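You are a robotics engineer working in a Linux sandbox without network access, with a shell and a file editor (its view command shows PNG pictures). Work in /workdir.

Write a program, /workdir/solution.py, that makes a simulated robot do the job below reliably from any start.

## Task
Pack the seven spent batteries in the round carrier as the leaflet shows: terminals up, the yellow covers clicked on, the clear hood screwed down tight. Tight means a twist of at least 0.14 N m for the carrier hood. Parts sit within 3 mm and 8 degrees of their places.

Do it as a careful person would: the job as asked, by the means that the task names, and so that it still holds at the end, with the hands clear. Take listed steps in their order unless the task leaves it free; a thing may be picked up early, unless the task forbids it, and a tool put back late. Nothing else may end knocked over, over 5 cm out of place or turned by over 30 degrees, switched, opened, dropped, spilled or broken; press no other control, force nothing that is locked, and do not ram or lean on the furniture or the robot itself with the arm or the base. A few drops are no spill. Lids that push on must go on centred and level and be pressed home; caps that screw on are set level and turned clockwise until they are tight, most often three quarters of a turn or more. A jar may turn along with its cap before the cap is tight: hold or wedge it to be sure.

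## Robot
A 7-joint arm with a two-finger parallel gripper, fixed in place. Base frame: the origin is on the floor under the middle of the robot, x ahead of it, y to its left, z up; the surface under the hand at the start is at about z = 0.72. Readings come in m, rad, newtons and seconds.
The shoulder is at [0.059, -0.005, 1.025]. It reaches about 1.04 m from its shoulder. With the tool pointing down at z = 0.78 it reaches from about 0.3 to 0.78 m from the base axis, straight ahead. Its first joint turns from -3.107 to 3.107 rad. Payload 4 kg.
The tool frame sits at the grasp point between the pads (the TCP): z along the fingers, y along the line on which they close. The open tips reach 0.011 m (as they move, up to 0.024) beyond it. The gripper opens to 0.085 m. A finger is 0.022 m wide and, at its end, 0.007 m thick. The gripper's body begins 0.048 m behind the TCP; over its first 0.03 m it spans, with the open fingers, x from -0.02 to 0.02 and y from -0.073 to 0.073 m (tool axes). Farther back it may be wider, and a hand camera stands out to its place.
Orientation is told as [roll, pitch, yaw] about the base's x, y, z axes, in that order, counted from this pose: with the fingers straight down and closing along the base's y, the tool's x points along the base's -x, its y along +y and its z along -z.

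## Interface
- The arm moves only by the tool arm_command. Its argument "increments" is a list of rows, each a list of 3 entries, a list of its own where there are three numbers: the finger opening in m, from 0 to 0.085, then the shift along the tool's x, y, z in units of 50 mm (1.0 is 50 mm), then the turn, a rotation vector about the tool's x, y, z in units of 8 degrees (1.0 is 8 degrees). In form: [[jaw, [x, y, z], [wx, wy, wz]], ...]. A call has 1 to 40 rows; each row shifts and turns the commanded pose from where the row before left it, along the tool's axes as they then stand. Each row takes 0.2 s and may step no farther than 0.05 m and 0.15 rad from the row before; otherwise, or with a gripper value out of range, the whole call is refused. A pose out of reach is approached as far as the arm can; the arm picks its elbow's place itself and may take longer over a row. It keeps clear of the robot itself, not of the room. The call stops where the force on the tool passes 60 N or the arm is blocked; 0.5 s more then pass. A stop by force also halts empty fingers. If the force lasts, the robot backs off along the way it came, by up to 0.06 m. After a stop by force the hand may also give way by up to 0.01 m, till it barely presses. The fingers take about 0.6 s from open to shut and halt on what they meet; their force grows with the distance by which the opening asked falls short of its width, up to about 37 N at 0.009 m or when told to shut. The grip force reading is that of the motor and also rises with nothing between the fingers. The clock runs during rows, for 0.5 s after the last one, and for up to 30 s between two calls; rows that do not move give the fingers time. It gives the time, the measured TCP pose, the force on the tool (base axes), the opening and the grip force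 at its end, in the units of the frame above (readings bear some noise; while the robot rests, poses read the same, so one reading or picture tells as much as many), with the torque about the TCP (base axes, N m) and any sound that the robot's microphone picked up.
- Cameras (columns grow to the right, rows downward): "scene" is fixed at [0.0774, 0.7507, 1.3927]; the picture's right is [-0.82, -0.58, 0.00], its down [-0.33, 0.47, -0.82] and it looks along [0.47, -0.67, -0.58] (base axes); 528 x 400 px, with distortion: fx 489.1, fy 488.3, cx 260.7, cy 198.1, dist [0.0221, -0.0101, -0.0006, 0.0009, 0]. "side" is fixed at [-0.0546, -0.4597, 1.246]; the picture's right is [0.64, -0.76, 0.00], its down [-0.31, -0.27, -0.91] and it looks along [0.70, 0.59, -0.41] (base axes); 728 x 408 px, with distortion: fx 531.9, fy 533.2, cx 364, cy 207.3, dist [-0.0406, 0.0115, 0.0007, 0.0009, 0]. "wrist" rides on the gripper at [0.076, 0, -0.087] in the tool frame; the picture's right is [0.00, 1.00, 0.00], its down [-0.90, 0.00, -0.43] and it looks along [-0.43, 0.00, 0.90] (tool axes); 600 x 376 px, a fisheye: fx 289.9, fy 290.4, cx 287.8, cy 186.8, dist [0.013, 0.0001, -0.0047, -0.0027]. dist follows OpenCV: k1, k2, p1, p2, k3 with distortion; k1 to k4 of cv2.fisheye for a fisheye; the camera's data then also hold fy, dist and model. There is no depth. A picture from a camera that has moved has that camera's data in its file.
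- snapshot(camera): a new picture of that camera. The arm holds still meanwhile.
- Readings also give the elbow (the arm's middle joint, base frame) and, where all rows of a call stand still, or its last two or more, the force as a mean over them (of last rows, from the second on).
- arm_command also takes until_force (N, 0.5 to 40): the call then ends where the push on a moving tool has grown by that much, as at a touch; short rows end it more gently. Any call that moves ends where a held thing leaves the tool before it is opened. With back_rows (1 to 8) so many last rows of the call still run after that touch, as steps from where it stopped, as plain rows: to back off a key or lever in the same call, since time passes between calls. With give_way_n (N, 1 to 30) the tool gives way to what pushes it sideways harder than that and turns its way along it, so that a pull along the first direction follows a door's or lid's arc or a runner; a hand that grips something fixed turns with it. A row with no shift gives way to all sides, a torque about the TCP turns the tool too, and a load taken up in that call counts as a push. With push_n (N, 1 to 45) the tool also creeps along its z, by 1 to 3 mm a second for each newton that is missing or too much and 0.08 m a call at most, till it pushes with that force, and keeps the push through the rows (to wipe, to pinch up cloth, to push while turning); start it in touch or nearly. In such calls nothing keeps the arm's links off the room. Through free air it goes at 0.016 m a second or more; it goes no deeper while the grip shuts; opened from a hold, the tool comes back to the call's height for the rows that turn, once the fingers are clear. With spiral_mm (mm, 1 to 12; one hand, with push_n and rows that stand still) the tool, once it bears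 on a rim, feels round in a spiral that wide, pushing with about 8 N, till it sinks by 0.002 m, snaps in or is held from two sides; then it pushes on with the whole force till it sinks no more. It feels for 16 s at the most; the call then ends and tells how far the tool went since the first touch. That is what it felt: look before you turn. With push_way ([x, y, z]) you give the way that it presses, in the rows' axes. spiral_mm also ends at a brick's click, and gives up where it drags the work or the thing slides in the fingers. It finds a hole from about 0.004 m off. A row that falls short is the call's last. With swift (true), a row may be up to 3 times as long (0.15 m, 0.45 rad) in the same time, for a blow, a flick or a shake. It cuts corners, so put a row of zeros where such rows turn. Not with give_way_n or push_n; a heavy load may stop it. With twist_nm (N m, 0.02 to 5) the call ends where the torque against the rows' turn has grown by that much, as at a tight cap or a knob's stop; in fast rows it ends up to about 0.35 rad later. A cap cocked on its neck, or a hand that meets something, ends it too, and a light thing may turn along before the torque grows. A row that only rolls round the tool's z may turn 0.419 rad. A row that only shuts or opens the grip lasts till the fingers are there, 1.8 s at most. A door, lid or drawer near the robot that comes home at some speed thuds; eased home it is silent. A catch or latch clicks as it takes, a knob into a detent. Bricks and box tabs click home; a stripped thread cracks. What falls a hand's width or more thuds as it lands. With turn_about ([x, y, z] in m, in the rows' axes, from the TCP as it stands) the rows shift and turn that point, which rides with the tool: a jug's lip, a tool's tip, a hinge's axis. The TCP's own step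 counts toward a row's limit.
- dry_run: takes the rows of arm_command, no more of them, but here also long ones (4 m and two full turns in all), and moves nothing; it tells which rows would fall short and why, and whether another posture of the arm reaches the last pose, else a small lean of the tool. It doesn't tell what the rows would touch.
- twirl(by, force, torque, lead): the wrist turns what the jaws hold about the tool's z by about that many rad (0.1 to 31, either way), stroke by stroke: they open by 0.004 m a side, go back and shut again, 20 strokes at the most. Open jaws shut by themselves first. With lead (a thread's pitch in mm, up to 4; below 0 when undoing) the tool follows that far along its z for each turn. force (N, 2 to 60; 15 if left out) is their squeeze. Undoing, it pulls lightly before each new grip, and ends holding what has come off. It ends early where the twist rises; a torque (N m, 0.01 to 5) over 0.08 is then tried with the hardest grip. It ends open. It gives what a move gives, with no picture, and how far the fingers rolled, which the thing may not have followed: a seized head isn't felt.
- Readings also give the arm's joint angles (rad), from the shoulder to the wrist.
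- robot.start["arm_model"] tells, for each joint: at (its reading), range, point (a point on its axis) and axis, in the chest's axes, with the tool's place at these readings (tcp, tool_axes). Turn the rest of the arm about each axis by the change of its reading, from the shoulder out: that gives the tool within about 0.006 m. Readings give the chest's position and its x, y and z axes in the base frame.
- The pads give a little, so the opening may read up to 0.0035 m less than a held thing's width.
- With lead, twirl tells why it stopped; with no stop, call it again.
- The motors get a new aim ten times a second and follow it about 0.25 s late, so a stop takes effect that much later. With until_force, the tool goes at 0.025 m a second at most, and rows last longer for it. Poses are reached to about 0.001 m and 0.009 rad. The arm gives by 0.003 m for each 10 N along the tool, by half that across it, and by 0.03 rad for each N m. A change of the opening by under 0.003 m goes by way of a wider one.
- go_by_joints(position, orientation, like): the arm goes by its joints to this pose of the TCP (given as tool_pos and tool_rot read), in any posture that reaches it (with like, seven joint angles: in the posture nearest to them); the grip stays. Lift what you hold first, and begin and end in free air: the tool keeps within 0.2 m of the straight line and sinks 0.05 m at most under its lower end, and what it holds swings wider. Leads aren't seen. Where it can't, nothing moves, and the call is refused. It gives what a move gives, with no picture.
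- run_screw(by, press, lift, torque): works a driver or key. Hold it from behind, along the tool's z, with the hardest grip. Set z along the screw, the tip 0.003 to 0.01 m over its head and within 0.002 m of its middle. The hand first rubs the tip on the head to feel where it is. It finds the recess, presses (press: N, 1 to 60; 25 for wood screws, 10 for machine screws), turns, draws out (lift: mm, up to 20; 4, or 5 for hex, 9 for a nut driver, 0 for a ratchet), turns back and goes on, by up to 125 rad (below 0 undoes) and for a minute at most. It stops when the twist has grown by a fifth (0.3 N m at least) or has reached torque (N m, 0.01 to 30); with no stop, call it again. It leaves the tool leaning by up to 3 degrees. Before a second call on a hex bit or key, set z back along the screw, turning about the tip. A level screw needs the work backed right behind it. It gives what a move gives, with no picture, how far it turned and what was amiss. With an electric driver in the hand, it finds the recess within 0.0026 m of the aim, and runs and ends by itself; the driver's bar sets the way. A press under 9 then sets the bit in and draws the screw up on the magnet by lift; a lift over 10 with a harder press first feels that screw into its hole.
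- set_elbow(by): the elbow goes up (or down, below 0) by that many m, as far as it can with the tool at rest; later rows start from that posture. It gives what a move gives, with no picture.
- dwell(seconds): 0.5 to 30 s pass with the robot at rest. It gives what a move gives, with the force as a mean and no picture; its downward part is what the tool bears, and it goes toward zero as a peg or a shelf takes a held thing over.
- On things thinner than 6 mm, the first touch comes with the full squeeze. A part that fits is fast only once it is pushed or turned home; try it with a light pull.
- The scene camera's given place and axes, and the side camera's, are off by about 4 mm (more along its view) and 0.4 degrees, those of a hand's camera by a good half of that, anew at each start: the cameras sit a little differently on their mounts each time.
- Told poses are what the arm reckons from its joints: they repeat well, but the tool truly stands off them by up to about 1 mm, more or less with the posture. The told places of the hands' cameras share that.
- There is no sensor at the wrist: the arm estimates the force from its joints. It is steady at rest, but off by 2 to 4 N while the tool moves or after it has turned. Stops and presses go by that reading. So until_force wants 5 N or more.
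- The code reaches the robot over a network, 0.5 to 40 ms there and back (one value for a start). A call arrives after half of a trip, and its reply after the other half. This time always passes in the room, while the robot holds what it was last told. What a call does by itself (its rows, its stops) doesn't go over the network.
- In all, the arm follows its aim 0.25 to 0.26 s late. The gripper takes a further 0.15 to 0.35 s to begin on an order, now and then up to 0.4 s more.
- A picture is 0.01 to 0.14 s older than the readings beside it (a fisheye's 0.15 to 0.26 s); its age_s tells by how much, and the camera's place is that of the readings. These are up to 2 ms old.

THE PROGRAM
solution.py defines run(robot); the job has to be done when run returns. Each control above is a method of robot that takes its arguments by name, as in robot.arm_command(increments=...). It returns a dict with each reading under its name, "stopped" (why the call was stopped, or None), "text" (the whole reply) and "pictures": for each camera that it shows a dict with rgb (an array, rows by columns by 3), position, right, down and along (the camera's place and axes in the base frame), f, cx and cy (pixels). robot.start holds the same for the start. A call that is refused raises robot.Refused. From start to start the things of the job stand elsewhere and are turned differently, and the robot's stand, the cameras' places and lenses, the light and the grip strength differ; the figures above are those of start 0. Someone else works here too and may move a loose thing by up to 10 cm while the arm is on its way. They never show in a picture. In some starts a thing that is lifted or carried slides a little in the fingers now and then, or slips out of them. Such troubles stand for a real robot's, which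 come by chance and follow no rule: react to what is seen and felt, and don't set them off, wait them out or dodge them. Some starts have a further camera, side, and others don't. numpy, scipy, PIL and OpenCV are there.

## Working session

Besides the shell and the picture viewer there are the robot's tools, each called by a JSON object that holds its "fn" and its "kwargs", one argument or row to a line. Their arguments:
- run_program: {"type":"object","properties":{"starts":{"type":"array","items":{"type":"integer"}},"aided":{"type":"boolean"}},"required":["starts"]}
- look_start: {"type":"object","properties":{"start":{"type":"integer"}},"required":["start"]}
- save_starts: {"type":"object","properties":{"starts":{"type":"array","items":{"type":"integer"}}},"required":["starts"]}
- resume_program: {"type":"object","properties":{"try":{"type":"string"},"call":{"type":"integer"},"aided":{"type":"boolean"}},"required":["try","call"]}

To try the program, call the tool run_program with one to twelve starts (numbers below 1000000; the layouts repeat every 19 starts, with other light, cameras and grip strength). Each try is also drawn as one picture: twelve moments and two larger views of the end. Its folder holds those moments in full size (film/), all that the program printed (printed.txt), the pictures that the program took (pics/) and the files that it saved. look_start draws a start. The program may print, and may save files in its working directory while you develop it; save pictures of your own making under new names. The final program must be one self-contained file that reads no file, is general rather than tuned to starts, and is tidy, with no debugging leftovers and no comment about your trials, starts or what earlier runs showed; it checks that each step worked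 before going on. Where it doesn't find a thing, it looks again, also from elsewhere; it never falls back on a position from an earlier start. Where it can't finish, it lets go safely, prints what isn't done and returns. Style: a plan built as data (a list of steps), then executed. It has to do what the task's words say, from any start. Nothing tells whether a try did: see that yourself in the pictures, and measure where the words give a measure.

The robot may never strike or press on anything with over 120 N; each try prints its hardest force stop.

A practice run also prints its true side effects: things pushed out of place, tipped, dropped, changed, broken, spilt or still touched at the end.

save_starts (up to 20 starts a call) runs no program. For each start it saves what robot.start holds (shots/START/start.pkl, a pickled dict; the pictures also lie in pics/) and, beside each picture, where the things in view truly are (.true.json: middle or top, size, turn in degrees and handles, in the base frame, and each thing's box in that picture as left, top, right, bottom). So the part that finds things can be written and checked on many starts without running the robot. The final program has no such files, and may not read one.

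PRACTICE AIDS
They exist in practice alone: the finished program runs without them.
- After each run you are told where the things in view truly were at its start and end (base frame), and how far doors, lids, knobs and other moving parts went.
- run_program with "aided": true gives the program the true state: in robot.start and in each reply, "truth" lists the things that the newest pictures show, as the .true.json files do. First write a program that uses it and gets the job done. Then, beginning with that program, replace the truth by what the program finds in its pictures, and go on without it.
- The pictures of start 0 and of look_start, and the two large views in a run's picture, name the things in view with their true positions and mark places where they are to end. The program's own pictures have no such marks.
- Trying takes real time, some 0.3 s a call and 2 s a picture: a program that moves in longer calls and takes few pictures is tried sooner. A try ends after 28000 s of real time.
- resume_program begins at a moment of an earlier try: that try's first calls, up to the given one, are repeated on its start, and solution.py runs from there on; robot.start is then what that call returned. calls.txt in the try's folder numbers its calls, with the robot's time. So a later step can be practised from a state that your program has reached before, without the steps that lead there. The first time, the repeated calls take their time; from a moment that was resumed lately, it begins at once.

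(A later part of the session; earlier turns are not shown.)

```bash
cd /workdir/dev; ls; cat mk.sh; wc -l m[0-7]*.py; cat m7_job.py
```

```text
am.py
base.py
brief.sh
cal.pkl
cases.py
collect.py
data.py
dbg.py
drops.py
e1.py
e10.py
e11.py
e12.py
e13.py
e2.py
e2h.py
e3.py
e4.py
e5.py
e6.py
e7.py
e8.py
e9.py
fitc.py
found.pkl
holds.pkl
holds0.pkl
holds1.pkl
m0_head.py
m1_solids.py
m2_view.py
m3_fit.py
m4_find.bak
m4_find.py
m5_arm.py
m6_plan.py
m7_job.bak
m7_job.py
mk.sh
o0
o1
prom0.pkl
prom1.pkl
shots.py
sol_keep.py
stress.py
stress2.py
sub.py
t1.py
t10.py
t11.py
t12.py
t13.py
t14.py
t15.py
t16.py
t17.py
t18.py
t19.py
t2.py
t20.py
t21.py
t22.py
t23.py
t24.py
t25.out
t25.py
t26.py
t27.py
t28.py
t29.py
t3.py
t30.py
t31.py
t32.py
t33.py
t34.py
t35.py
t36.py
t37.py
t38.py
t39.py
t4.py
t40.py
t41.py
t42.py
t43.py
t44.py
t45.py
t46.py
t5.py
t6.py
t7.py
t8.py
t9.py
unused.py
viz.py
#!/bin/bash
cd /workdir/dev; cat m0_head.py m1_solids.py m2_view.py m3_fit.py m4_find.py m5_arm.py m6_plan.py m7_job.py "$@" > ../solution.py; python3 -c "import ast;ast.parse(open('../solution.py').read())"; cd ..; python3 -B -c "import os;os.chdir('/tmp');exec(open('/workdir/solution.py').read())"
  147 m0_head.py
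  196 m1_solids.py
  106 m2_view.py
  307 m3_fit.py
  376 m4_find.py
  126 m5_arm.py
  135 m6_plan.py
  490 m7_job.py
 1883 total


# ---------------------------------------------------------------- the job

# Looks at the bench: the place, from the carrier along the board's axes; the side on which the
# camera stands, from straight away from the robot; the view's slant and its distance.
LOOKS_BEFORE = ((0, 0.17, 140, 25, 0.33), (0, -0.12, 140, 30, 0.30), (0.04, -0.33, 135, 30, 0.28))
LOOKS_AT_CARRIER = ((0, 0, 100, 35, 0.22), (0, 0, 20, 12, 0.22), (0, 0, -70, 30, 0.22), (0, 0, -140, 14, 0.22))
LOOKS_AFTER = ((0, -0.12, -140, 30, 0.30), (0.06, -0.30, -125, 35, 0.28))
LOOKS_NEARBY = ((0, 0, 125, 35, 0.27), (0, 0, 30, 18, 0.27), (0, 0, -110, 35, 0.27))
LOOKS_AFAR = ((0.05, 0.36, 120, 20, 0.33), (0.12, 0.3, 150, 35, 0.3), (0, 0.3, -120, 20, 0.33),
              (0.12, -0.3, -150, 35, 0.3), (0.03, -0.45, -90, 20, 0.33), (0.05, -0.42, 130, 25, 0.33))
ENTRY = {"large": 0.018, "medium": 0.018, "block": 0.018, "cover": 0.012, "hood": 0.012}    # depth of the fit
PUSH = {"large": 15, "medium": 15, "block": 15, "cover": 18, "hood": 8}                     # newtons
STAND_OFF = 0.075                   # the hand's distance from a grasp for the last look
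KNOB_OPENING, KNOB_SQUEEZE = KNOB_FLATS + 0.018, KNOB_FLATS - 0.0065     # a grip too light to strip the thread
STROKE = 1.5 * np.pi
ATTEMPTS = 8

Step = namedtuple("Step", "name action done")


class Job:
    """The actions from which the plan is made; each checks its result and raises Trouble if it is bad."""

    def __init__(self, robot):
        self.arm = Arm(robot)
        self.first_view = View(robot.start["pictures"]["wrist"], self.arm.tool, self.arm.width, self.arm.camera)
        self.scene = self.held = self.grasp = None
        self.lost = []              # places at which parts went missing
        self.screwed = 0.0          # the angle by which the hood has been turned
        self.knob_height = None     # before it was turned
        self.carrier_lost = self.carrier_refound = False
        self.surveyed = self.inspected = self.tight = self.clear = False

    # ------------------------------------------------------------ moving

    def hand(self):
        points = [hand_points(round(max(self.arm.jaw, self.arm.width), 3))]
        if self.held:
            points += [solid.surface(0.008) for solid in part_solids(self.held.kind, self.grasp.hold)]
        return np.vstack(points)

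    def solids(self):
        return self.scene.floors() + self.scene.obstacles(self.held) if self.scene else []

    def unseen(self):
        """The space in which things may stand that have not been found."""
        if self.scene is None:
            return [box((0.2, 2), (-2, 2), (0, BENCH_Z + 0.2))]
        return [box((BENCH_FRONT, LEAFLET_BACK), WORK_AREA_Y, (0, 0.1), frame=self.scene.board)]

    def check(self, goal=None):
        """Make sure that the held part is still there, and that the hand has arrived."""
        arm, part = self.arm, self.held
        if part:
            before, part.frame = part.frame, arm.tool @ self.grasp.hold
            if arm.width < min(SIZE[part.kind][1], self.grasp.width) - 0.006:
                self.held = None
                if gap(before, part.frame) > 0.12:
                    self.lost.append((before + part.frame)[:3, 3] / 2)
                self.lose(part)
                raise Trouble(f"the {part.kind} slipped out of the fingers")
        if goal is not None and gap(arm.tool, goal) > 0.005:
            raise Trouble(f"the hand did not get to its goal ({arm.stopped or 'out of reach'})")

    def go(self, goal, wary=False):
        wary = wary or (self.scene.missing() and gap(self.arm.tool, goal) > 0.06)
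        if not self.arm.travel(goal, self.solids(), self.unseen() if wary else [], self.hand()):
            self.back_away()
            raise Trouble("there is no clear way for the hand")
        self.check(goal)

    def back_away(self):
        """Move the hand some way in the direction in which it has the most room."""
        tool = self.arm.tool
        ways = unit(grid((-1, 0, 1), (-1, 0, 1), (0.3, 1, 3)) - tool[:3, 2])
        paths = shifted(tool, ways[:, None] * np.linspace(0.01, 0.07, 7)[:, None])
        room = clearance(self.hand(), paths, self.solids(), 0.01).sum(1) + 0.002 * ways[:, 2]
        self.arm.move(self.arm.kinematics.drawn_in(paths[room.argmax(), -1:])[0], step=0.005, rest=1, until_force=8)
        self.check()

    def rise(self, height):
        self.arm.move(self.arm.kinematics.drawn_in(shifted(self.arm.tool, height * UP)[None])[0], step=0.02, rest=1)
        self.check()

    # ------------------------------------------------------------ looking

    def look_at(self, target, side, slant, distance):
        """A view of the target from about the given side, or None if the arm cannot get one."""
        arm = self.arm
        changes = grid(np.radians([0, -15, 15, -30, 30, -50, 50]), np.radians([0, -10, 10, 20]), [0, 0.03, 0.06, 0.1])
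        outwards = target - arm.kinematics.shoulder
        tools = view_poses(target, changes + [np.arctan2(outwards[1], outwards[0]) + side, slant, distance])
        costs = 0.5 * arm.kinematics.best(tools, arm.joints)[1] + np.abs(changes) @ [1.5, 2, 10]
        for index in np.argsort(costs)[:np.isfinite(costs).sum()]:
            if clearance(self.hand(), tools[index], self.solids() + self.unseen()) > 0.02:
                self.go(tools[index], wary=True)
                return arm.look()
        return None

    def look_round(self, centre, looks, sense):
        if not self.held:
            self.arm.jaw = OPEN
        frame = pose(np.append(centre[:2], self.scene.board[2, 3] + 0.02), self.scene.board[:3, :3])
        views = [self.look_at(apply(frame, [(x, y, 0)])[0], sense * np.radians(side), np.radians(slant), distance)
                 for x, y, side, slant, distance in looks]
        return [view for view in views if view]

    def sense(self):
        """The side to begin a round of looks on, so that the wrist has to turn one way only."""
        return np.copysign(1, self.arm.joints[6])

    def find_board(self):
        """Find the carrier, from the first picture or from elsewhere, and the board round it."""
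        others = (self.look_at(np.array([0.6, y, BENCH_Z]), 2.3 * self.sense(), 0.5, 0.42) for y in (0.1, 0.35, -0.2))
        for view in filter(None, itertools.chain([self.first_view], others)):
            carrier, quality = spot_carrier(view)
            if quality > GOOD_MATCH["carrier"]:
                self.scene = Scene(carrier, spot_board(view, carrier))
                return
        raise Trouble("the carrier is not to be seen")

    def survey(self):
        """Calibrate the hand camera on the carrier and find all the parts."""
        if self.scene is None:
            self.find_board()
        scene, sense = self.scene, self.sense()
        before, close, after = (self.look_round(scene.carrier[:3, 3], looks, sense)
                                for looks in (LOOKS_BEFORE, LOOKS_AT_CARRIER, LOOKS_AFTER))
        if len(close) < 3 or not scene.find_carrier(close):
            self.find_carrier()
            raise Trouble("the carrier has moved")
        carrier, miss = calibrate(close, scene.carrier)
        if miss > 0.7:
            self.arm.camera.mount = np.eye(4)
            raise Trouble("the views of the carrier do not agree")
        views = before + close + after
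        scene.settle_board(carrier, views)
        scene.find_parts(views)
        self.surveyed = True
        if scene.missing():
            self.search()

    def find_carrier(self):
        for looks in LOOKS_NEARBY, LOOKS_BEFORE:
            if self.scene.find_carrier(self.look_round(self.scene.carrier[:3, 3], looks, self.sense())):
                self.carrier_lost, self.carrier_refound = False, True
                return
        raise Trouble("the carrier is not to be seen")

    def lose(self, part):
        self.scene.parts.remove(part)
        self.scene.doubted.append(part.frame)
        self.lost.append(part.frame[:3, 3])

    def review(self, view):
        """Notice what has been moved; True if nothing has."""
        gone = self.scene.gone(view)
        for part in gone:
            self.lose(part)
        if self.scene.carrier_in(view) and not self.scene.track_carrier(view):
            self.find_carrier()
            return False
        return not gone

    def search(self):
        """Look for the missing parts where they were lost, and then all over the bench."""
        scene, views = self.scene, []
        rounds = [(place, LOOKS_NEARBY, 0.0) for place in self.lost[:2]] + [
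            (scene.carrier[:3, 3], LOOKS_BEFORE + LOOKS_AFTER, 0.0),
            (scene.board[:3, 3], LOOKS_AFAR, 0.0),
            (scene.carrier[:3, 3], LOOKS_AT_CARRIER, 0.08)]
        self.lost = []
        for centre, looks, leniency in rounds:
            if not scene.missing():
                break
            fresh = self.look_round(centre, looks, self.sense())
            for view in fresh:
                self.review(view)
            views += fresh
            scene.find_parts(views, centre, leniency)
        self.lost = []

    # ------------------------------------------------------------ picking up and putting down

    def choose(self, kind):
        """The loose part of a kind that lies in the way on the carrier, or else is easiest to grip."""
        if self.lost or not self.scene.loose(kind):
            self.search()
        choices = [(part, choose_grasp(self.scene, part, self.arm)) for part in self.scene.loose(kind)]
        if not choices:
            raise Trouble(f"no loose {kind} is to be seen")
        part, grasp = min(choices, key=lambda choice: choice[1].cost - 20 * self.scene.on_carrier(choice[0].frame))
        if grasp.tool is None:
            self.lose(part)
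            raise Trouble(f"the hand cannot get at the {kind}")
        return part, grasp

    def pick(self, kind):
        """Take a last look at a loose part of the kind, grip it and lift it."""
        arm, scene = self.arm, self.scene
        part, grasp = self.choose(kind)
        arm.jaw = grasp.opening
        self.go(arm.kinematics.drawn_in(backed_off(grasp.tool, STAND_OFF)[None])[0])
        view = arm.look()
        if not scene.sharpen(part, view):
            self.lose(part)
            raise Trouble(f"the {kind} is no longer where it was seen")
        if not self.review(view):
            raise Trouble("something has been moved")
        grasp = choose_grasp(scene, part, arm)
        if grasp.tool is None:
            raise Trouble(f"the hand cannot get at the {kind}")
        arm.jaw = grasp.opening
        self.go(backed_off(grasp.tool, LEAD_IN))
        for _ in range(2):
            if gap(arm.tool, grasp.tool) > 0.002:
                arm.move(grasp.tool, step=0.005, rest=1, until_force=7)
        if gap(arm.tool, grasp.tool) < 0.004:
            arm.grip(SHUT)
        if arm.jaw > SHUT or not grasp.width - 0.003 < arm.width < grasp.span + 0.003:
            arm.grip(grasp.opening)
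            arm.move(backed_off(grasp.tool, LEAD_IN))
            scene.failed.append(grasp)
            self.lose(part)
            raise Trouble(f"the fingers did not close on the {kind}")
        if arm.width > grasp.width + 0.002:
            grasp = grasp._replace(width=arm.width, detours=max(grasp.detours, 1))
        stood_off = (inverse(grasp.tool) @ arm.tool)[:3, 3] * [1, 0, 1]
        self.held, self.grasp, part.sights = part, grasp._replace(hold=shifted(grasp.hold, -stood_off)), []
        self.rise(0.03)

    def offer(self, target, height):
        """Bring the held part over a target and look at it; gives the view, and whether it sits as it did."""
        hold = self.grasp.hold
        self.go(self.arm.kinematics.drawn_in(shifted(target @ inverse(hold), height * UP)[None])[0])
        view = self.arm.look()
        self.grasp = self.grasp._replace(hold=fit_hold(self.held.kind, hold, view))
        self.check()
        return view, hold[:3, 2] @ self.grasp.hold[:3, 2] > np.cos(0.2)

    def lower(self, goal, entry):
        """Line the tool up over the goal and go down till the part touches."""
        arm = self.arm
        arm.move(shifted(goal, (self.held.frame - goal @ self.grasp.hold)[2, 3] * UP))
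        for _ in range(2):
            self.check()
            arm.move(shifted(goal, (entry + 0.005) * UP), step=0.005, rest=1, until_force=7)
        self.check()
        arm.move(shifted(goal, -0.008 * UP), step=0.003, until_force=6)
        self.check()

    def let_go(self, distance):
        part, arm = self.held, self.arm
        part.frame, self.held = arm.tool @ self.grasp.hold, None
        arm.grip(arm.width + RELEASE)
        arm.move(backed_off(arm.tool, distance), step=0.015, rest=2)
        return part

    def put_down(self):
        """Put the held part on a free place, as nearly upright as the hand allows."""
        for _ in range(3):
            rest = choose_rest(self.scene, self.held, self.grasp, self.arm)
            if rest is None:
                raise Trouble(f"there is no place to put the {self.held.kind} down")
            if self.offer(rest, LEAD_IN)[1]:
                break
        goal = rest @ inverse(self.grasp.hold)
        self.lower(goal, 0.003)
        if (self.arm.tool - goal)[2, 3] > 0.004:
            self.arm.move(shifted(goal, -0.004 * UP), step=0.002, until_force=7)
            self.check()
        part = self.let_go(LEAD_IN)
        part.frame = self.scene.rested(part.kind, part.frame)

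    def fetch(self, kind):
        """Get a part of the kind into the fingers so that it can be packed."""
        for _ in range(5):
            if not self.held:
                self.pick(kind)
            if not self.grasp.detours:
                return
            self.put_down()
        raise Trouble(f"the {kind} cannot be gripped from above")

    # ------------------------------------------------------------ packing

    def press(self, force, **options):
        self.arm.follow([], 5, push_n=force, **options)
        self.check()

    def put_in(self, kind, socket):
        """Lower the held part into its seat; False if it stays on the rim."""
        arm, scene = self.arm, self.scene
        way = choose_way_round(scene, self.held, self.grasp, arm, scene.seat(kind, socket))
        if way is None:
            raise Trouble(f"the hand cannot get the {kind} to its seat")
        view, _ = self.offer(scene.seat(kind, socket) @ way, HOVER[kind])
        if not scene.track_carrier(view) and not self.carrier_refound:
            self.carrier_lost = True
            if kind == "hood":
                raise Trouble("the carrier is not under the hood")
            self.find_carrier()
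            return False
        goal = shifted(scene.seat(kind, socket) @ way @ inverse(self.grasp.hold), THREAD_TRAVEL * (kind == "hood") * UP)
        if clearance(hand_points(self.grasp.width), goal, scene.obstacles(self.held) + scene.floors()) < 0.001:
            raise Trouble(f"the {kind} does not sit well in the fingers")
        snaps = arm.snaps

        def home():
            return arm.snaps > snaps if kind == "cover" else (arm.tool - goal)[2, 3] < 0.4 * ENTRY[kind]

        self.lower(goal, ENTRY[kind])
        if not home() and (arm.tool - goal)[2, 3] < ENTRY[kind] + 0.012:
            self.press(PUSH[kind], spiral_mm=4)
        if home():
            self.press(PUSH[kind])
            return True
        self.rise(ENTRY[kind])
        return False

    def pack(self, kind, socket=None):
        """Put a battery into its socket, a cover onto its battery or the hood onto its thread."""
        if self.carrier_lost:
            self.find_carrier()
        self.fetch(kind)
        home = any(self.put_in(kind, socket) for _ in range(3))
        self.carrier_refound = False
        if not home:
            self.lost.append(self.held.frame[:3, 3])
            for other in set(self.scene.loose(kind)) - {self.held}:     # one of them may truly lie in the way
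                self.scene.parts.remove(other)
            raise Trouble(f"the {kind} does not go into its seat")
        part = self.let_go(0.05)
        further = (self.look_at(part.frame[:3, 3], side * self.sense(), 0.5, 0.2) for side in (1.5, -1.5))
        for view in filter(None, itertools.chain([self.arm.look()], further)):
            self.scene.track_carrier(view)
            if self.scene.take_seat(part, socket, view):
                return
        self.lose(part)
        raise Trouble(f"the {kind} does not sit in its place")

    def inspect(self):
        """See that the cells and the covers all still sit in their places."""
        scene, sense = self.scene, self.sense()
        unseen = [part for part in scene.parts if part.place and part.kind != "block"]
        for look in LOOKS_AT_CARRIER:
            for view in self.look_round(scene.carrier[:3, 3], [look], sense):
                if not scene.track_carrier(view):
                    self.find_carrier()
                unseen = [part for part in unseen if not scene.take_seat(part, part.place[1], view)]
            if not unseen:
                self.inspected = True
                return
        for part in unseen:
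            self.lose(part)
        raise Trouble(f"a {unseen[0].kind} is no longer in its place")

    # ------------------------------------------------------------ the hood

    def knob_grasp(self, hood):
        """The level grasp on the knob's flats from which the wrist can turn a whole stroke."""
        outwards = hood.frame[:3, 3] - self.arm.kinematics.shoulder
        wanted = np.arctan2(outwards[1], outwards[0]) + STROKE / 2
        nearest = wanted + wrap(8 * (heading(hood.frame) - wanted) + np.pi) / 8
        return pose(hood.frame[:3, 3] + (tip_reach(KNOB_FLATS) - 0.004) * UP, pointing_down(nearest))

    def grip_knob(self, hood):
        """Turn the open hand back, see where the knob is and grip it gently."""
        arm, tool = self.arm, self.knob_grasp(hood)
        arm.jaw = KNOB_OPENING
        if gap(arm.tool, tool) > 0.006:
            self.go(backed_off(tool, LEAD_IN))
            arm.move(tool, step=0.005, rest=2, until_force=7)
        else:
            outwards = tool[:3, 3] - arm.kinematics.shoulder
            now, then = wrap(heading(np.array([arm.tool, tool])) - np.arctan2(outwards[1], outwards[0]))
            arm.roll(now - then, 0.4)
            arm.move(tool, rest=2)
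        self.check(tool)
        if not self.scene.track_knob(hood, arm.look()):
            self.lose(hood)
            raise Trouble("the hood's knob is not where it was")
        arm.move(self.knob_grasp(hood), rest=1)
        arm.grip(KNOB_SQUEEZE)
        if abs(arm.width - KNOB_FLATS) > 0.004:
            raise Trouble("the fingers did not close on the knob")

    def screw_hood(self):
        """Turn the hood clockwise, stroke by stroke, pressing the carrier down so that it does not turn along.

        It is tight when a stroke stalls and the twist drops by well over the asked amount as the fingers let go.
        """
        arm, hood = self.arm, self.scene.packed("hood")
        turns = 2 * np.pi * THREAD_TRAVEL / THREAD_PITCH
        while self.screwed < 1.6 * turns:
            self.grip_knob(hood)
            if not self.screwed:
                self.knob_height = hood.frame[2, 3]
            quick = np.clip(0.92 * turns - self.screwed, 0, STROKE)
            angle = arm.roll(quick, 0.4, push_n=6, twist_nm=0.5) if quick > 0.2 else 0.0
            if quick < STROKE:
                angle += arm.roll(STROKE - angle, 0.08, push_n=10, twist_nm=0.3)
            stalled = bool(arm.stopped)
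            angle += arm.roll(0.06, 0.015, push_n=12)
            self.screwed += angle
            hood.frame = shifted(turned(hood.frame, -angle), -angle / (2 * np.pi) * THREAD_PITCH * UP)
            twist = arm.torque[2]
            arm.grip(KNOB_OPENING)
            self.tight = stalled and twist - arm.torque[2] > 2 * TIGHT
            if self.tight:
                return
        self.screwed, hood.place = 0.0, None
        raise Trouble("the hood's thread does not take")

    def withdraw(self):
        """Lift the hand clear and see that the hood is down."""
        hood = self.scene.packed("hood")
        self.arm.move(backed_off(self.arm.tool, 0.03), step=0.015, rest=2)
        seen = self.scene.track_knob(hood, self.arm.look())
        if not seen or self.knob_height - hood.frame[2, 3] < 0.6 * THREAD_TRAVEL:
            self.tight = False
            raise Trouble("the hood is not down")
        self.rise(0.06)
        self.clear = True

    # ------------------------------------------------------------ working through the plan

    def recover(self):
        """After a failed attempt: empty the fingers and let whatever has dropped come to rest."""
        try:
            if self.held:
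                self.put_down()
        except Trouble as trouble:
            print(f"Could not put the part down: {trouble}.")
        self.arm.wait(2.0)

    def give_up(self):
        """Set down what is still held, where it is, and lift the hand."""
        arm = self.arm
        if self.held:
            arm.move(pose(np.append(arm.tool[:2, 3], BENCH_Z), arm.tool[:3, :3]), step=0.01, until_force=6)
            self.let_go(LEAD_IN)
        elif arm.jaw < arm.width:
            arm.grip(arm.width + RELEASE)
        arm.move(arm.kinematics.drawn_in(arm.tool[None], BENCH_Z + 0.22)[0])

    def execute(self, plan):
        """Always work on the first step that is not done, until all are or one has failed too often."""
        attempts = dict.fromkeys(plan, ATTEMPTS)
        while undone := [step for step in plan if not step.done()]:
            step = undone[0]
            if not attempts[step]:
                self.give_up()
                print("Not done: " + "; ".join(step.name for step in undone) + ".")
                return
            attempts[step] -= 1
            try:
                step.action()
            except Trouble as trouble:
                print(f"Could not {step.name} this time: {trouble}.")
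                self.recover()
        print("The carrier is packed and its hood is tight.")


def make_plan(job):
    """The leaflet's steps, in its order."""
    def packing(name, kind, socket=None):
        return Step(name, partial(job.pack, kind, socket), lambda: job.surveyed and job.scene.packed(kind, socket))

    def sockets(kind):
        return [socket for socket, fits in enumerate(SOCKETS) if fits == kind]

    return [
        Step("find the carrier and the parts", job.survey, lambda: job.surveyed),
        *[packing(f"put a {kind} battery into socket {socket + 1}", kind, socket)
          for kind in ("large", "medium", "block") for socket in sockets(kind)],
        *[packing(f"click a cover onto the battery in socket {socket + 1}", "cover", socket)
          for socket in sockets("block")],
        Step("check the packed carrier", job.inspect, lambda: job.inspected),
        packing("set the hood on", "hood"),
        Step("screw the hood tight", job.screw_hood, lambda: job.tight),
        Step("take the hand away", job.withdraw, lambda: job.clear),
    ]


def run(robot):
    job = Job(robot)
    job.execute(make_plan(job))
```

```bash
cd /workdir/dev; cat m4_find.py
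```

```text
# ---------------------------------------------------------------- finding things

# The colours by which parts are sought, round by round; in poor light one may pass for another.
SOUGHT_BY = ({"hood": RED, "cover": YELLOW, "medium": GREEN}, {"large": BLUE, "block": BLACK},
             {"large": BLACK, "medium": BLACK, "block": BLUE})
NEEDED = {"large": 2, "medium": 2, "block": 3, "cover": 3, "hood": 1}
SPARE = {"large": 4, "medium": 2, "block": 6, "cover": 1, "hood": 1}     # further places worth a try
GOOD_MATCH = {"large": 0.42, "medium": 0.42, "block": 0.5, "cover": 0.5, "hood": 0.45, "carrier": 0.42}
UPRIGHT, OVERTURNED, ON_SIDE, ON_END = np.eye(3), FLIP, spin(0, np.pi / 2), spin(1, np.pi / 2)
WAYS_TO_REST = {
    "large": (UPRIGHT, ON_SIDE, OVERTURNED),
    "medium": (UPRIGHT, ON_SIDE, OVERTURNED),
    "block": (UPRIGHT, ON_SIDE, ON_END, OVERTURNED),
    "cover": (UPRIGHT, ON_SIDE, ON_END),
    "hood": (UPRIGHT,),
}
PERCHES = (0.0, 0.02, 0.04, 0.06)   # heights at which a part may have come to rest on the carrier


@dataclass(eq=False)
class Part:
    kind: str
    frame: np.ndarray
    quality: float = 0.0
    sights: list = field(default_factory=list)      # the views, with masks, that show it where it is
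    place: tuple = None                             # (kind, socket), once it is packed

    @property
    def solids(self):
        return part_solids(self.kind, self.frame)


def peaks(image, least, count, spacing):
    """The cells of an image's highest peaks."""
    image, found = image.copy(), []
    while len(found) < count and image.max() > least:
        found.append(np.unravel_index(image.argmax(), image.shape))
        cv2.circle(image, (int(found[-1][1]), int(found[-1][0])), spacing, -1.0, -1)
    return found


def distinct(frames, count, spacing):
    """The first so many poses that lie apart from each other."""
    frames, chosen = np.array(frames), []
    while len(frames) and len(chosen) < count:
        chosen.append(frames[0])
        frames = frames[gap(frames, frames[0]) > spacing]
    return chosen


def spot_carrier(view):
    """Find the ring of red sockets anywhere on the bench; gives the pose and how well it matches."""
    step = 0.003
    plane = np.stack(np.broadcast_arrays(np.arange(-0.1, 1, step)[:, None], np.arange(-0.7, 0.7, step),
                                         BENCH_Z + BOARD[2] + 0.02), -1)
    pixels = view.project(plane)
    seen = np.float32(sample(view.clear, pixels))
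    red = seen * view.likeness(pixels, np.array(RED), 0)
    radius = np.hypot(*np.mgrid[-40:41, -40:41]) * step

    def ring(inner, outer):
        kernel = np.float32((radius >= inner) & (radius < outer))
        return cv2.filter2D(red, -1, kernel) / (cv2.filter2D(seen, -1, kernel) + 0.2 * kernel.sum())

    match, found = Match("carrier", [(view, view.clear)]), []
    for cell in peaks(ring(0.038, 0.076) - ring(0, 0.03) - 2 * ring(0.085, 0.12), 0.02, 3, 20):
        seeds = pose(plane[cell] - 0.02 * UP, spin(2, np.radians(np.arange(0, 360, 5))))
        for index in np.argsort(-match.score(seeds, 0))[:6]:
            found.append(match.refine(seeds[index], (0.005, 0.005, 0.002, 0, 0, 0.05)))
    return max(((frame, match.quality(frame)) for frame in found), key=lambda pair: pair[1], default=(None, 0.0))


def spot_board(view, carrier):
    """Find the board under the carrier, and take a first colour balance from it."""
    mask = view.without(carrier_solids(carrier))
    ring = view.project(apply(carrier, np.column_stack([polygon(DISC_RADIUS + 0.009, 120), np.zeros(120)])))
    view.camera.gain = WOOD_RGB / np.median(sample(view.rgb, ring)[sample(mask, ring) > 0], 0)
    match = Match("board", [(view, mask)])
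    outwards = np.arctan2(carrier[1, 3], carrier[0, 3])
    seeds = pose(carrier[:3, 3], spin(2, outwards + np.radians(np.arange(-75, 76, 2.5))))
    return match.refine(seeds[match.score(seeds, 0).argmax()], (0.004, 0.004, 0, 0, 0, 0.03))


class Scene:
    """What is known of the bench: the board, the carrier and the parts."""

    def __init__(self, carrier, board):
        self.carrier, self.board, self.parts = carrier, board, []
        self.doubted = []           # poses at which a part was thought to be, but was not
        self.failed = []            # grasps that did not get hold of anything

    def loose(self, *kinds):
        return [part for part in self.parts if part.place is None and part.kind in (kinds or NEEDED)]

    def packed(self, kind, socket=None):
        return next((part for part in self.parts if part.place == (kind, socket)), None)

    def seat(self, kind, socket=None):
        """The pose in which a part belongs."""
        if kind == "hood":
            return shifted(self.carrier, (FLOOR_Z + HOOD_DROP) * UP)
        if kind == "cover":
            rise = SIZE["block"][2] / 2 + COVER_TOP - SIZE["cover"][2] / 2
            return self.packed("block", socket).frame @ pose(rise * UP)
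        return self.carrier @ socket_frame(socket) @ pose(SIZE[kind][2] / 2 * UP)

    def move_carrier(self, frame):
        for part in self.parts:
            if part.place:
                part.frame = frame @ inverse(self.carrier) @ part.frame
        self.carrier = frame

    def missing(self):
        counts = {kind: count - sum(part.kind == kind for part in self.parts) for kind, count in NEEDED.items()}
        return {kind: count for kind, count in counts.items() if count > 0}

    def things(self, *but):
        return [solid for part in self.parts if part not in but for solid in part.solids]

    def rivals(self, kind):
        """The solids of the known parts that might be taken for one of this kind."""
        kinds = SOCKETS if kind in SOCKETS else (kind,)
        return self.things(*(part for part in self.parts if part.kind not in kinds))

    def obstacles(self, *but):
        return backdrop_solids(self.board) + carrier_solids(self.carrier)[1:] + self.things(*but)

    def floors(self):
        return ground_solids(self.board) + carrier_solids(self.carrier)[:1]

    def ground(self, points):
        """The height of the bench, the board or the carrier's disc under each point."""
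        local = np.abs((points - self.board[:3, 3]) @ self.board[:3, :2])
        height = self.board[2, 3] - BOARD[2] * (local > np.array(BOARD[:2]) / 2 - 0.002).any(-1)
        on_disc = np.linalg.norm((points - self.carrier[:3, 3])[..., :2], axis=-1) < DISC_RADIUS - 0.002
        return np.where(on_disc, self.carrier[2, 3] + 0.008, height)

    def rested(self, kind, frames):
        """The poses, raised or lowered till the part stands on the ground."""
        points = apply(frames, SHAPES[kind].points)
        return shifted(frames, (self.ground(points) - points[..., 2]).max(-1)[..., None] * UP)

    def settle_board(self, carrier, views):
        """Take over the calibrated carrier, fit the board at its height and balance the colours by the wood."""
        self.carrier = carrier
        sights = [(view, view.without(carrier_solids(carrier))) for view in views]
        seed = shifted(self.board, (carrier - self.board)[2, 3] * UP)
        self.board = Match("board", sights).refine(seed, (0.01, 0.01, 0, 0, 0, 0.02))
        points = apply(self.board, grid(np.linspace(-0.09, 0.09, 10), np.linspace(-0.29, 0.29, 30), [0]))
        wood = [sample(view.rgb, view.project(points))[sample(mask, view.project(points)) > 0] for view, mask in sights]
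        views[0].camera.gain = WOOD_RGB / np.median(np.vstack(wood), 0)

    def on_carrier(self, frame, reach=DISC_RADIUS):
        return length((frame - self.carrier)[..., :2, 3]) < reach

    def aloft(self, kind, frame):
        """Whether a part in this pose may rest on the carrier or on what is packed into it."""
        return self.on_carrier(frame, DISC_RADIUS + SIZE[kind][0] / 2 - 0.01)

    def carrier_match(self, views):
        """A match of the carrier's sockets or, if the hood is over them, of what is packed into it."""
        knobs = [part.solids[-1] for part in self.parts if part.kind == "hood" and self.on_carrier(part.frame, 0.03)]
        covers = knobs or [part.solids[-1] for part in self.parts]
        return Match("packed" if knobs else "carrier", [(view, view.without(covers)) for view in views])

    def carrier_in(self, view):
        """Whether the view is close and free enough to show the carrier well, with no hood fallen over it."""
        if "hood" in self.missing() or any(self.aloft("hood", hood.frame) for hood in self.loose("hood")):
            return False
        return view.distance(self.carrier) < 0.33 and Match("carrier", [(view, view.clear)]).shown(self.carrier) > 0.8

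    def track_carrier(self, view):
        """Follow small moves of the carrier; False if the view does not show it there."""
        match = self.carrier_match([view])
        frame = match.refine(self.carrier, (0.002, 0.002, 0.0007, 0, 0, 0.02), stiffness=0.002)
        seen = match.prominence(frame) > 6 if match.kind == "packed" else match.quality(frame) > GOOD_MATCH["carrier"]
        if seen:
            self.move_carrier(frame)
        return bool(seen)

    def find_carrier(self, views):
        """Find the carrier afresh, and which way round it stands; False if the views do not show it."""
        rough, quality = max(map(spot_carrier, views), key=lambda pair: pair[1], default=(None, 0.0))
        if not quality:
            return False
        rough, found = shifted(rough, (self.carrier - rough)[2, 3] * UP), []
        for index in range(len(SOCKETS)):
            before = self.carrier
            self.move_carrier(turned(rough, 2 * np.pi * index / len(SOCKETS)))
            match = self.carrier_match(views)
            frame = match.refine(self.carrier, (0.004, 0.004, 0.002, 0, 0, 0.03), (0, 0, 1, 1, 1))
            found.append((match.quality(frame), frame))
            self.move_carrier(before)
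        quality, frame = max(found, key=lambda pair: pair[0])
        if quality > GOOD_MATCH["carrier"]:
            self.move_carrier(frame)
        return quality > GOOD_MATCH["carrier"]

    def track_knob(self, hood, view):
        """Follow the hood on its thread; False if the view does not show it there."""
        match = Match("hood", [(view, view.clear)])
        seeds = turned(hood.frame, np.radians(np.arange(-20, 21, 5)))
        seed = seeds[match.score(seeds, 0).argmax()]
        frame = match.refine(seed, (0.0015, 0.0015, 0.001, 0, 0, 0.08), stiffness=0.002)
        if match.quality(frame) < GOOD_MATCH["hood"]:
            return False
        hood.frame = frame
        return True

    def take_seat(self, part, socket, view):
        """Count a part as packed if the view shows it in its seat, the right way up."""
        seat = self.seat(part.kind, socket)
        if part.kind == "hood":
            seat = shifted(turned(seat, heading(part.frame) - heading(seat)), THREAD_TRAVEL * UP)
        match = self.match(part.kind, seat, [view], [part])
        if match is None:
            return False
        fit = partial(match.refine, spread=(0.0007, 0.0007, 0.0004, 0.01, 0.01, 0.02), stages=(1, 1, 2, 2),
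                      stiffness=0.01)
        frame = fit(seat)
        if match.quality(frame) < 0.8 * GOOD_MATCH[part.kind]:
            return False
        if part.kind in SOCKETS and match.merit(fit(reverse(seat))) > match.merit(frame) + 0.01:
            return False
        part.frame, part.place = seat, (part.kind, socket)
        return True

    def match(self, kind, frame, views, but=(), most=4):
        """A match of the kind against the views that show the place best."""
        others = self.things(*but) + carrier_solids(self.carrier)[1:]
        sights = []
        for view in views:
            mask = view.without([solid for solid in others if view.distance(solid.frame) < view.distance(frame)])
            sights.append((Match(kind, [(view, mask)]).shown(frame) ** 2 / view.distance(frame), view, mask))
        sights = sorted((sight for sight in sights if sight[0] > 0.4), key=lambda sight: -sight[0])[:most]
        return Match(kind, [sight[1:] for sight in sights]) if sights else None

    def propped(self, kind, frame, but):
        """Whether a part in this pose has anything to lean on."""
        points = apply(frame, SHAPES[kind].points)
        return np.ptp(self.ground(points)) > 0 or clearance(points, np.eye(4), self.obstacles(but)) < 0.003

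    def locate(self, match, near, known=None):
        """Fit a part that stands, lies or leans near a pose; a known part most likely still points as it did."""
        kind, found = match.kind, []
        aloft = self.aloft(kind, near)
        heights = np.append(PERCHES, (near - self.rested(kind, near))[2, 3]) if aloft else np.zeros(1)

        def search(seeds, spread, turn_spread, **options):
            seeds = shifted(self.rested(kind, seeds)[:, None], heights[:, None] * UP).reshape(-1, 4, 4)
            frame = match.refine(seeds[match.score(seeds, 0).argmax()], (spread, spread, 0.003 * aloft, *turn_spread),
                                 settle=None if aloft else partial(self.rested, kind), **options)
            doubt = 0.03 * (tilt(frame) > 1e-4)
            if turn_spread[0]:
                doubt += 0.005 if aloft or self.propped(kind, frame, known) else 0.12
            trust = 0.04 * bool(known and frame[:3, 2] @ near[:3, 2] > 0.98)
            found.append((match.merit(frame) - doubt + trust, doubt, frame))
            found.sort(key=lambda entry: -entry[0])

        def search_resting(way, centre, reach):
            spins = kind not in CELLS or way is ON_SIDE
            options = grid(*[(-reach, 0, reach)] * 2, [0], np.radians(np.arange(0, 360, 20)) if spins else [0])
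            search(pose(centre + options[:, :3], spin(2, options[:, 3]) @ way), 0.5 * reach, (0, 0, 0.15 * spins))

        for way in WAYS_TO_REST[kind]:
            search_resting(way, near[:3, 3], 0.008)
        for way in WAYS_TO_REST[kind][:2]:
            search_resting(way, found[0][2][:3, 3], 0.004)
        lean = 0.07 if kind == "hood" and not aloft else 0.3
        for seed in found[0][2], near if tilt(near) else found[-1 if kind == "hood" else 2][2]:
            moves = RANDOM.normal(size=(150, 6)) * [0.002, 0.002, 0, lean, lean, 0.5 * lean]
            moves[0] = 0
            search(pose(seed[:3, 3] + moves[:, :3], turn(moves[:, 3:]) @ seed[:3, :3]), 0.002,
                   (0.5 * lean, 0.5 * lean, 0.12), stages=(0, 0, 1, 1, 1, 1, 2, 2, 2, 2))
        if kind in SOCKETS:
            search(reverse(found[0][2][None]), 0.0015, (0, 0, 0.03), stages=(1, 1, 1, 2, 2))
        _, doubt, frame = found[0]
        if kind == "cover" and match.merit(reverse(frame)) > match.merit(frame) + 0.015:
            frame = reverse(frame)
        return Part(kind, frame, match.quality(frame) - doubt, match.sights)

    def sharpen(self, part, view):
        """Fit a loose part anew with the help of a close view; False if it is not there or one view is not enough."""
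        close = self.match(part.kind, part.frame, [view], [part])
        if close is None:
            return False
        found = self.locate(Match(part.kind, close.sights + part.sights[:3]), part.frame, part)
        frame = close.refine(found.frame, (0.001, 0.001, 0, 0, 0, 0.03), (1, 1, 2, 2, 2), stiffness=0.005)
        surprising = gap(frame, part.frame) > 0.007 or frame[:3, 2] @ part.frame[:3, 2] < 0.9
        if close.quality(frame) < (1.0 if surprising else 0.6) * GOOD_MATCH[part.kind]:
            return False
        if surprising and not part.sights:
            return False
        part.frame, part.sights = frame, found.sights
        return True

    def gone(self, view):
        """The loose parts that the view ought to show, but does not."""
        parts = []
        for part in self.loose():
            match = view.distance(part.frame) < 0.36 and self.match(part.kind, part.frame, [view], [part])
            if match and match.shown(part.frame) > 0.8:
                frame = match.refine(part.frame, (0.002, 0.002, 0, 0, 0, 0.03), (0, 1, 1))
                if match.quality(frame) < 0.6 * GOOD_MATCH[part.kind]:
                    parts.append(part)
        return parts

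    def candidates(self, kind, colour, views, count):
        """Places at which the views agree on the colour."""
        step = 0.004
        xs, ys = np.arange(BENCH_FRONT + 0.005, LEAFLET_BACK - 0.02, step), np.arange(*WORK_AREA_Y, step)
        plane = apply(self.board, np.stack(np.broadcast_arrays(xs[:, None], ys, 0.0), -1))
        plane[..., 2] = self.ground(plane) + (HOOD_DROP if kind == "hood" else 0.010)
        covers = self.things() + [leaflet_solid(self.board)]
        covers += carrier_solids(self.carrier) if colour in (BLACK, BLUE, RED) else []
        total, weight = 0.0, 4.0
        for view in views:
            pixels = view.project(plane)
            share = sample(view.without(covers), pixels) / ((plane - view.told[:3, 3]) ** 2).sum(-1)
            total, weight = total + share * view.likeness(pixels, np.array(colour), 1), weight + share
        support = cv2.GaussianBlur(total / weight, (0, 0), 1.5)
        sides = [np.minimum(np.roll(support, shift, (0, 1)), np.roll(support, np.negative(shift), (0, 1)))
                 for shift in ((10, 0), (7, 7), (0, 10), (-7, 7))]
        support -= np.max(sides, 0)
        return [pose(plane[cell]) for cell in peaks(support, 0.07, count, 6)]

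    def candidates_round(self, kind, centre, views):
        """The best of very many poses round a place, and the free seats there: for where colours tell little."""
        match = self.match(kind, pose(np.append(centre[:2], self.board[2, 3] + 0.03)), views, self.parts)
        if match is None:
            return []
        match = Match(kind, [(view, view.without(self.rivals(kind))) for view, _ in match.sights])
        spots = grid(*[np.arange(-0.096, 0.1, 0.012)] * 2, [0])
        spots = centre + spots[length(spots) < 0.1]
        stacks = []
        for way, angle in itertools.product(WAYS_TO_REST[kind], np.radians(np.arange(0, 360, 30))):
            if kind not in ROUND or way is ON_SIDE or not angle:
                low = self.rested(kind, pose(spots, spin(2, angle) @ way))
                stacks += [low] + [shifted(low[self.aloft(kind, low)], height * UP) for height in PERCHES[1:]]
        scores = np.concatenate([match.score(stack, 0) for stack in stacks if len(stack)])
        seeds = distinct(np.concatenate(stacks)[np.argsort(-scores)], 25, 0.013)
        seats = [self.seat(kind, socket) for socket, fits in enumerate(SOCKETS)
                 if fits == kind and not self.packed(kind, socket)]
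        seeds += [shifted(seat, rise * UP) for seat in seats for rise in (0, 0.014, 0.018)
                  if self.on_carrier(pose(centre), 2 * DISC_RADIUS)]
        frames = [match.refine(seed, (0.004, 0.004, 0.003, 0.2, 0.2, 0.15), (0, 0, 1, 1, 1)) for seed in seeds]
        return distinct(sorted(frames, key=match.quality, reverse=True), 3, 0.02)

    def add_parts(self, places, views, centre, leniency):
        """Fit parts at some places, each with its kind, and take over those that match well."""
        matches = [(self.match(kind, near, views), near) for kind, near in places]
        found = [self.locate(match, near) for match, near in matches if match]
        for part in found:
            expected = centre is not None and length((part.frame[:3, 3] - centre)[:2]) < 0.12
            doubts = sum(gap(part.frame, frame) < 0.01 for frame in self.doubted)
            part.quality += max(leniency, 0.1 * (expected and not self.on_carrier(part.frame))) - 0.04 * doubts
        for part in sorted(found, key=lambda part: GOOD_MATCH[part.kind] - part.quality):
            apart = clearance(0.6 * SHAPES[part.kind].points, part.frame, self.rivals(part.kind)) > 0
            match = self.match(part.kind, part.frame, views)
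            if apart and match and part.kind in self.missing():
                part.quality *= min(1.0, 0.65 + 0.15 * sum(
                    Match(part.kind, [sight]).shown(part.frame) for sight in match.sights))
                if part.quality > GOOD_MATCH[part.kind]:
                    self.parts.append(part)

    def find_parts(self, views, centre=None, leniency=0.0):
        """Look in the views for the parts whose places are not known, and most closely round the centre."""
        for colours in SOUGHT_BY:
            places = [(kind, self.rested(kind, near)) for kind, count in self.missing().items() if kind in colours
                      for near in self.candidates(kind, colours[kind], views, count + SPARE[kind])]
            if centre is not None:
                places += [(kind, near) for kind in self.missing() if kind in colours
                           for near in self.candidates_round(kind, centre, views)]
            self.add_parts(places, views, centre, leniency)
```

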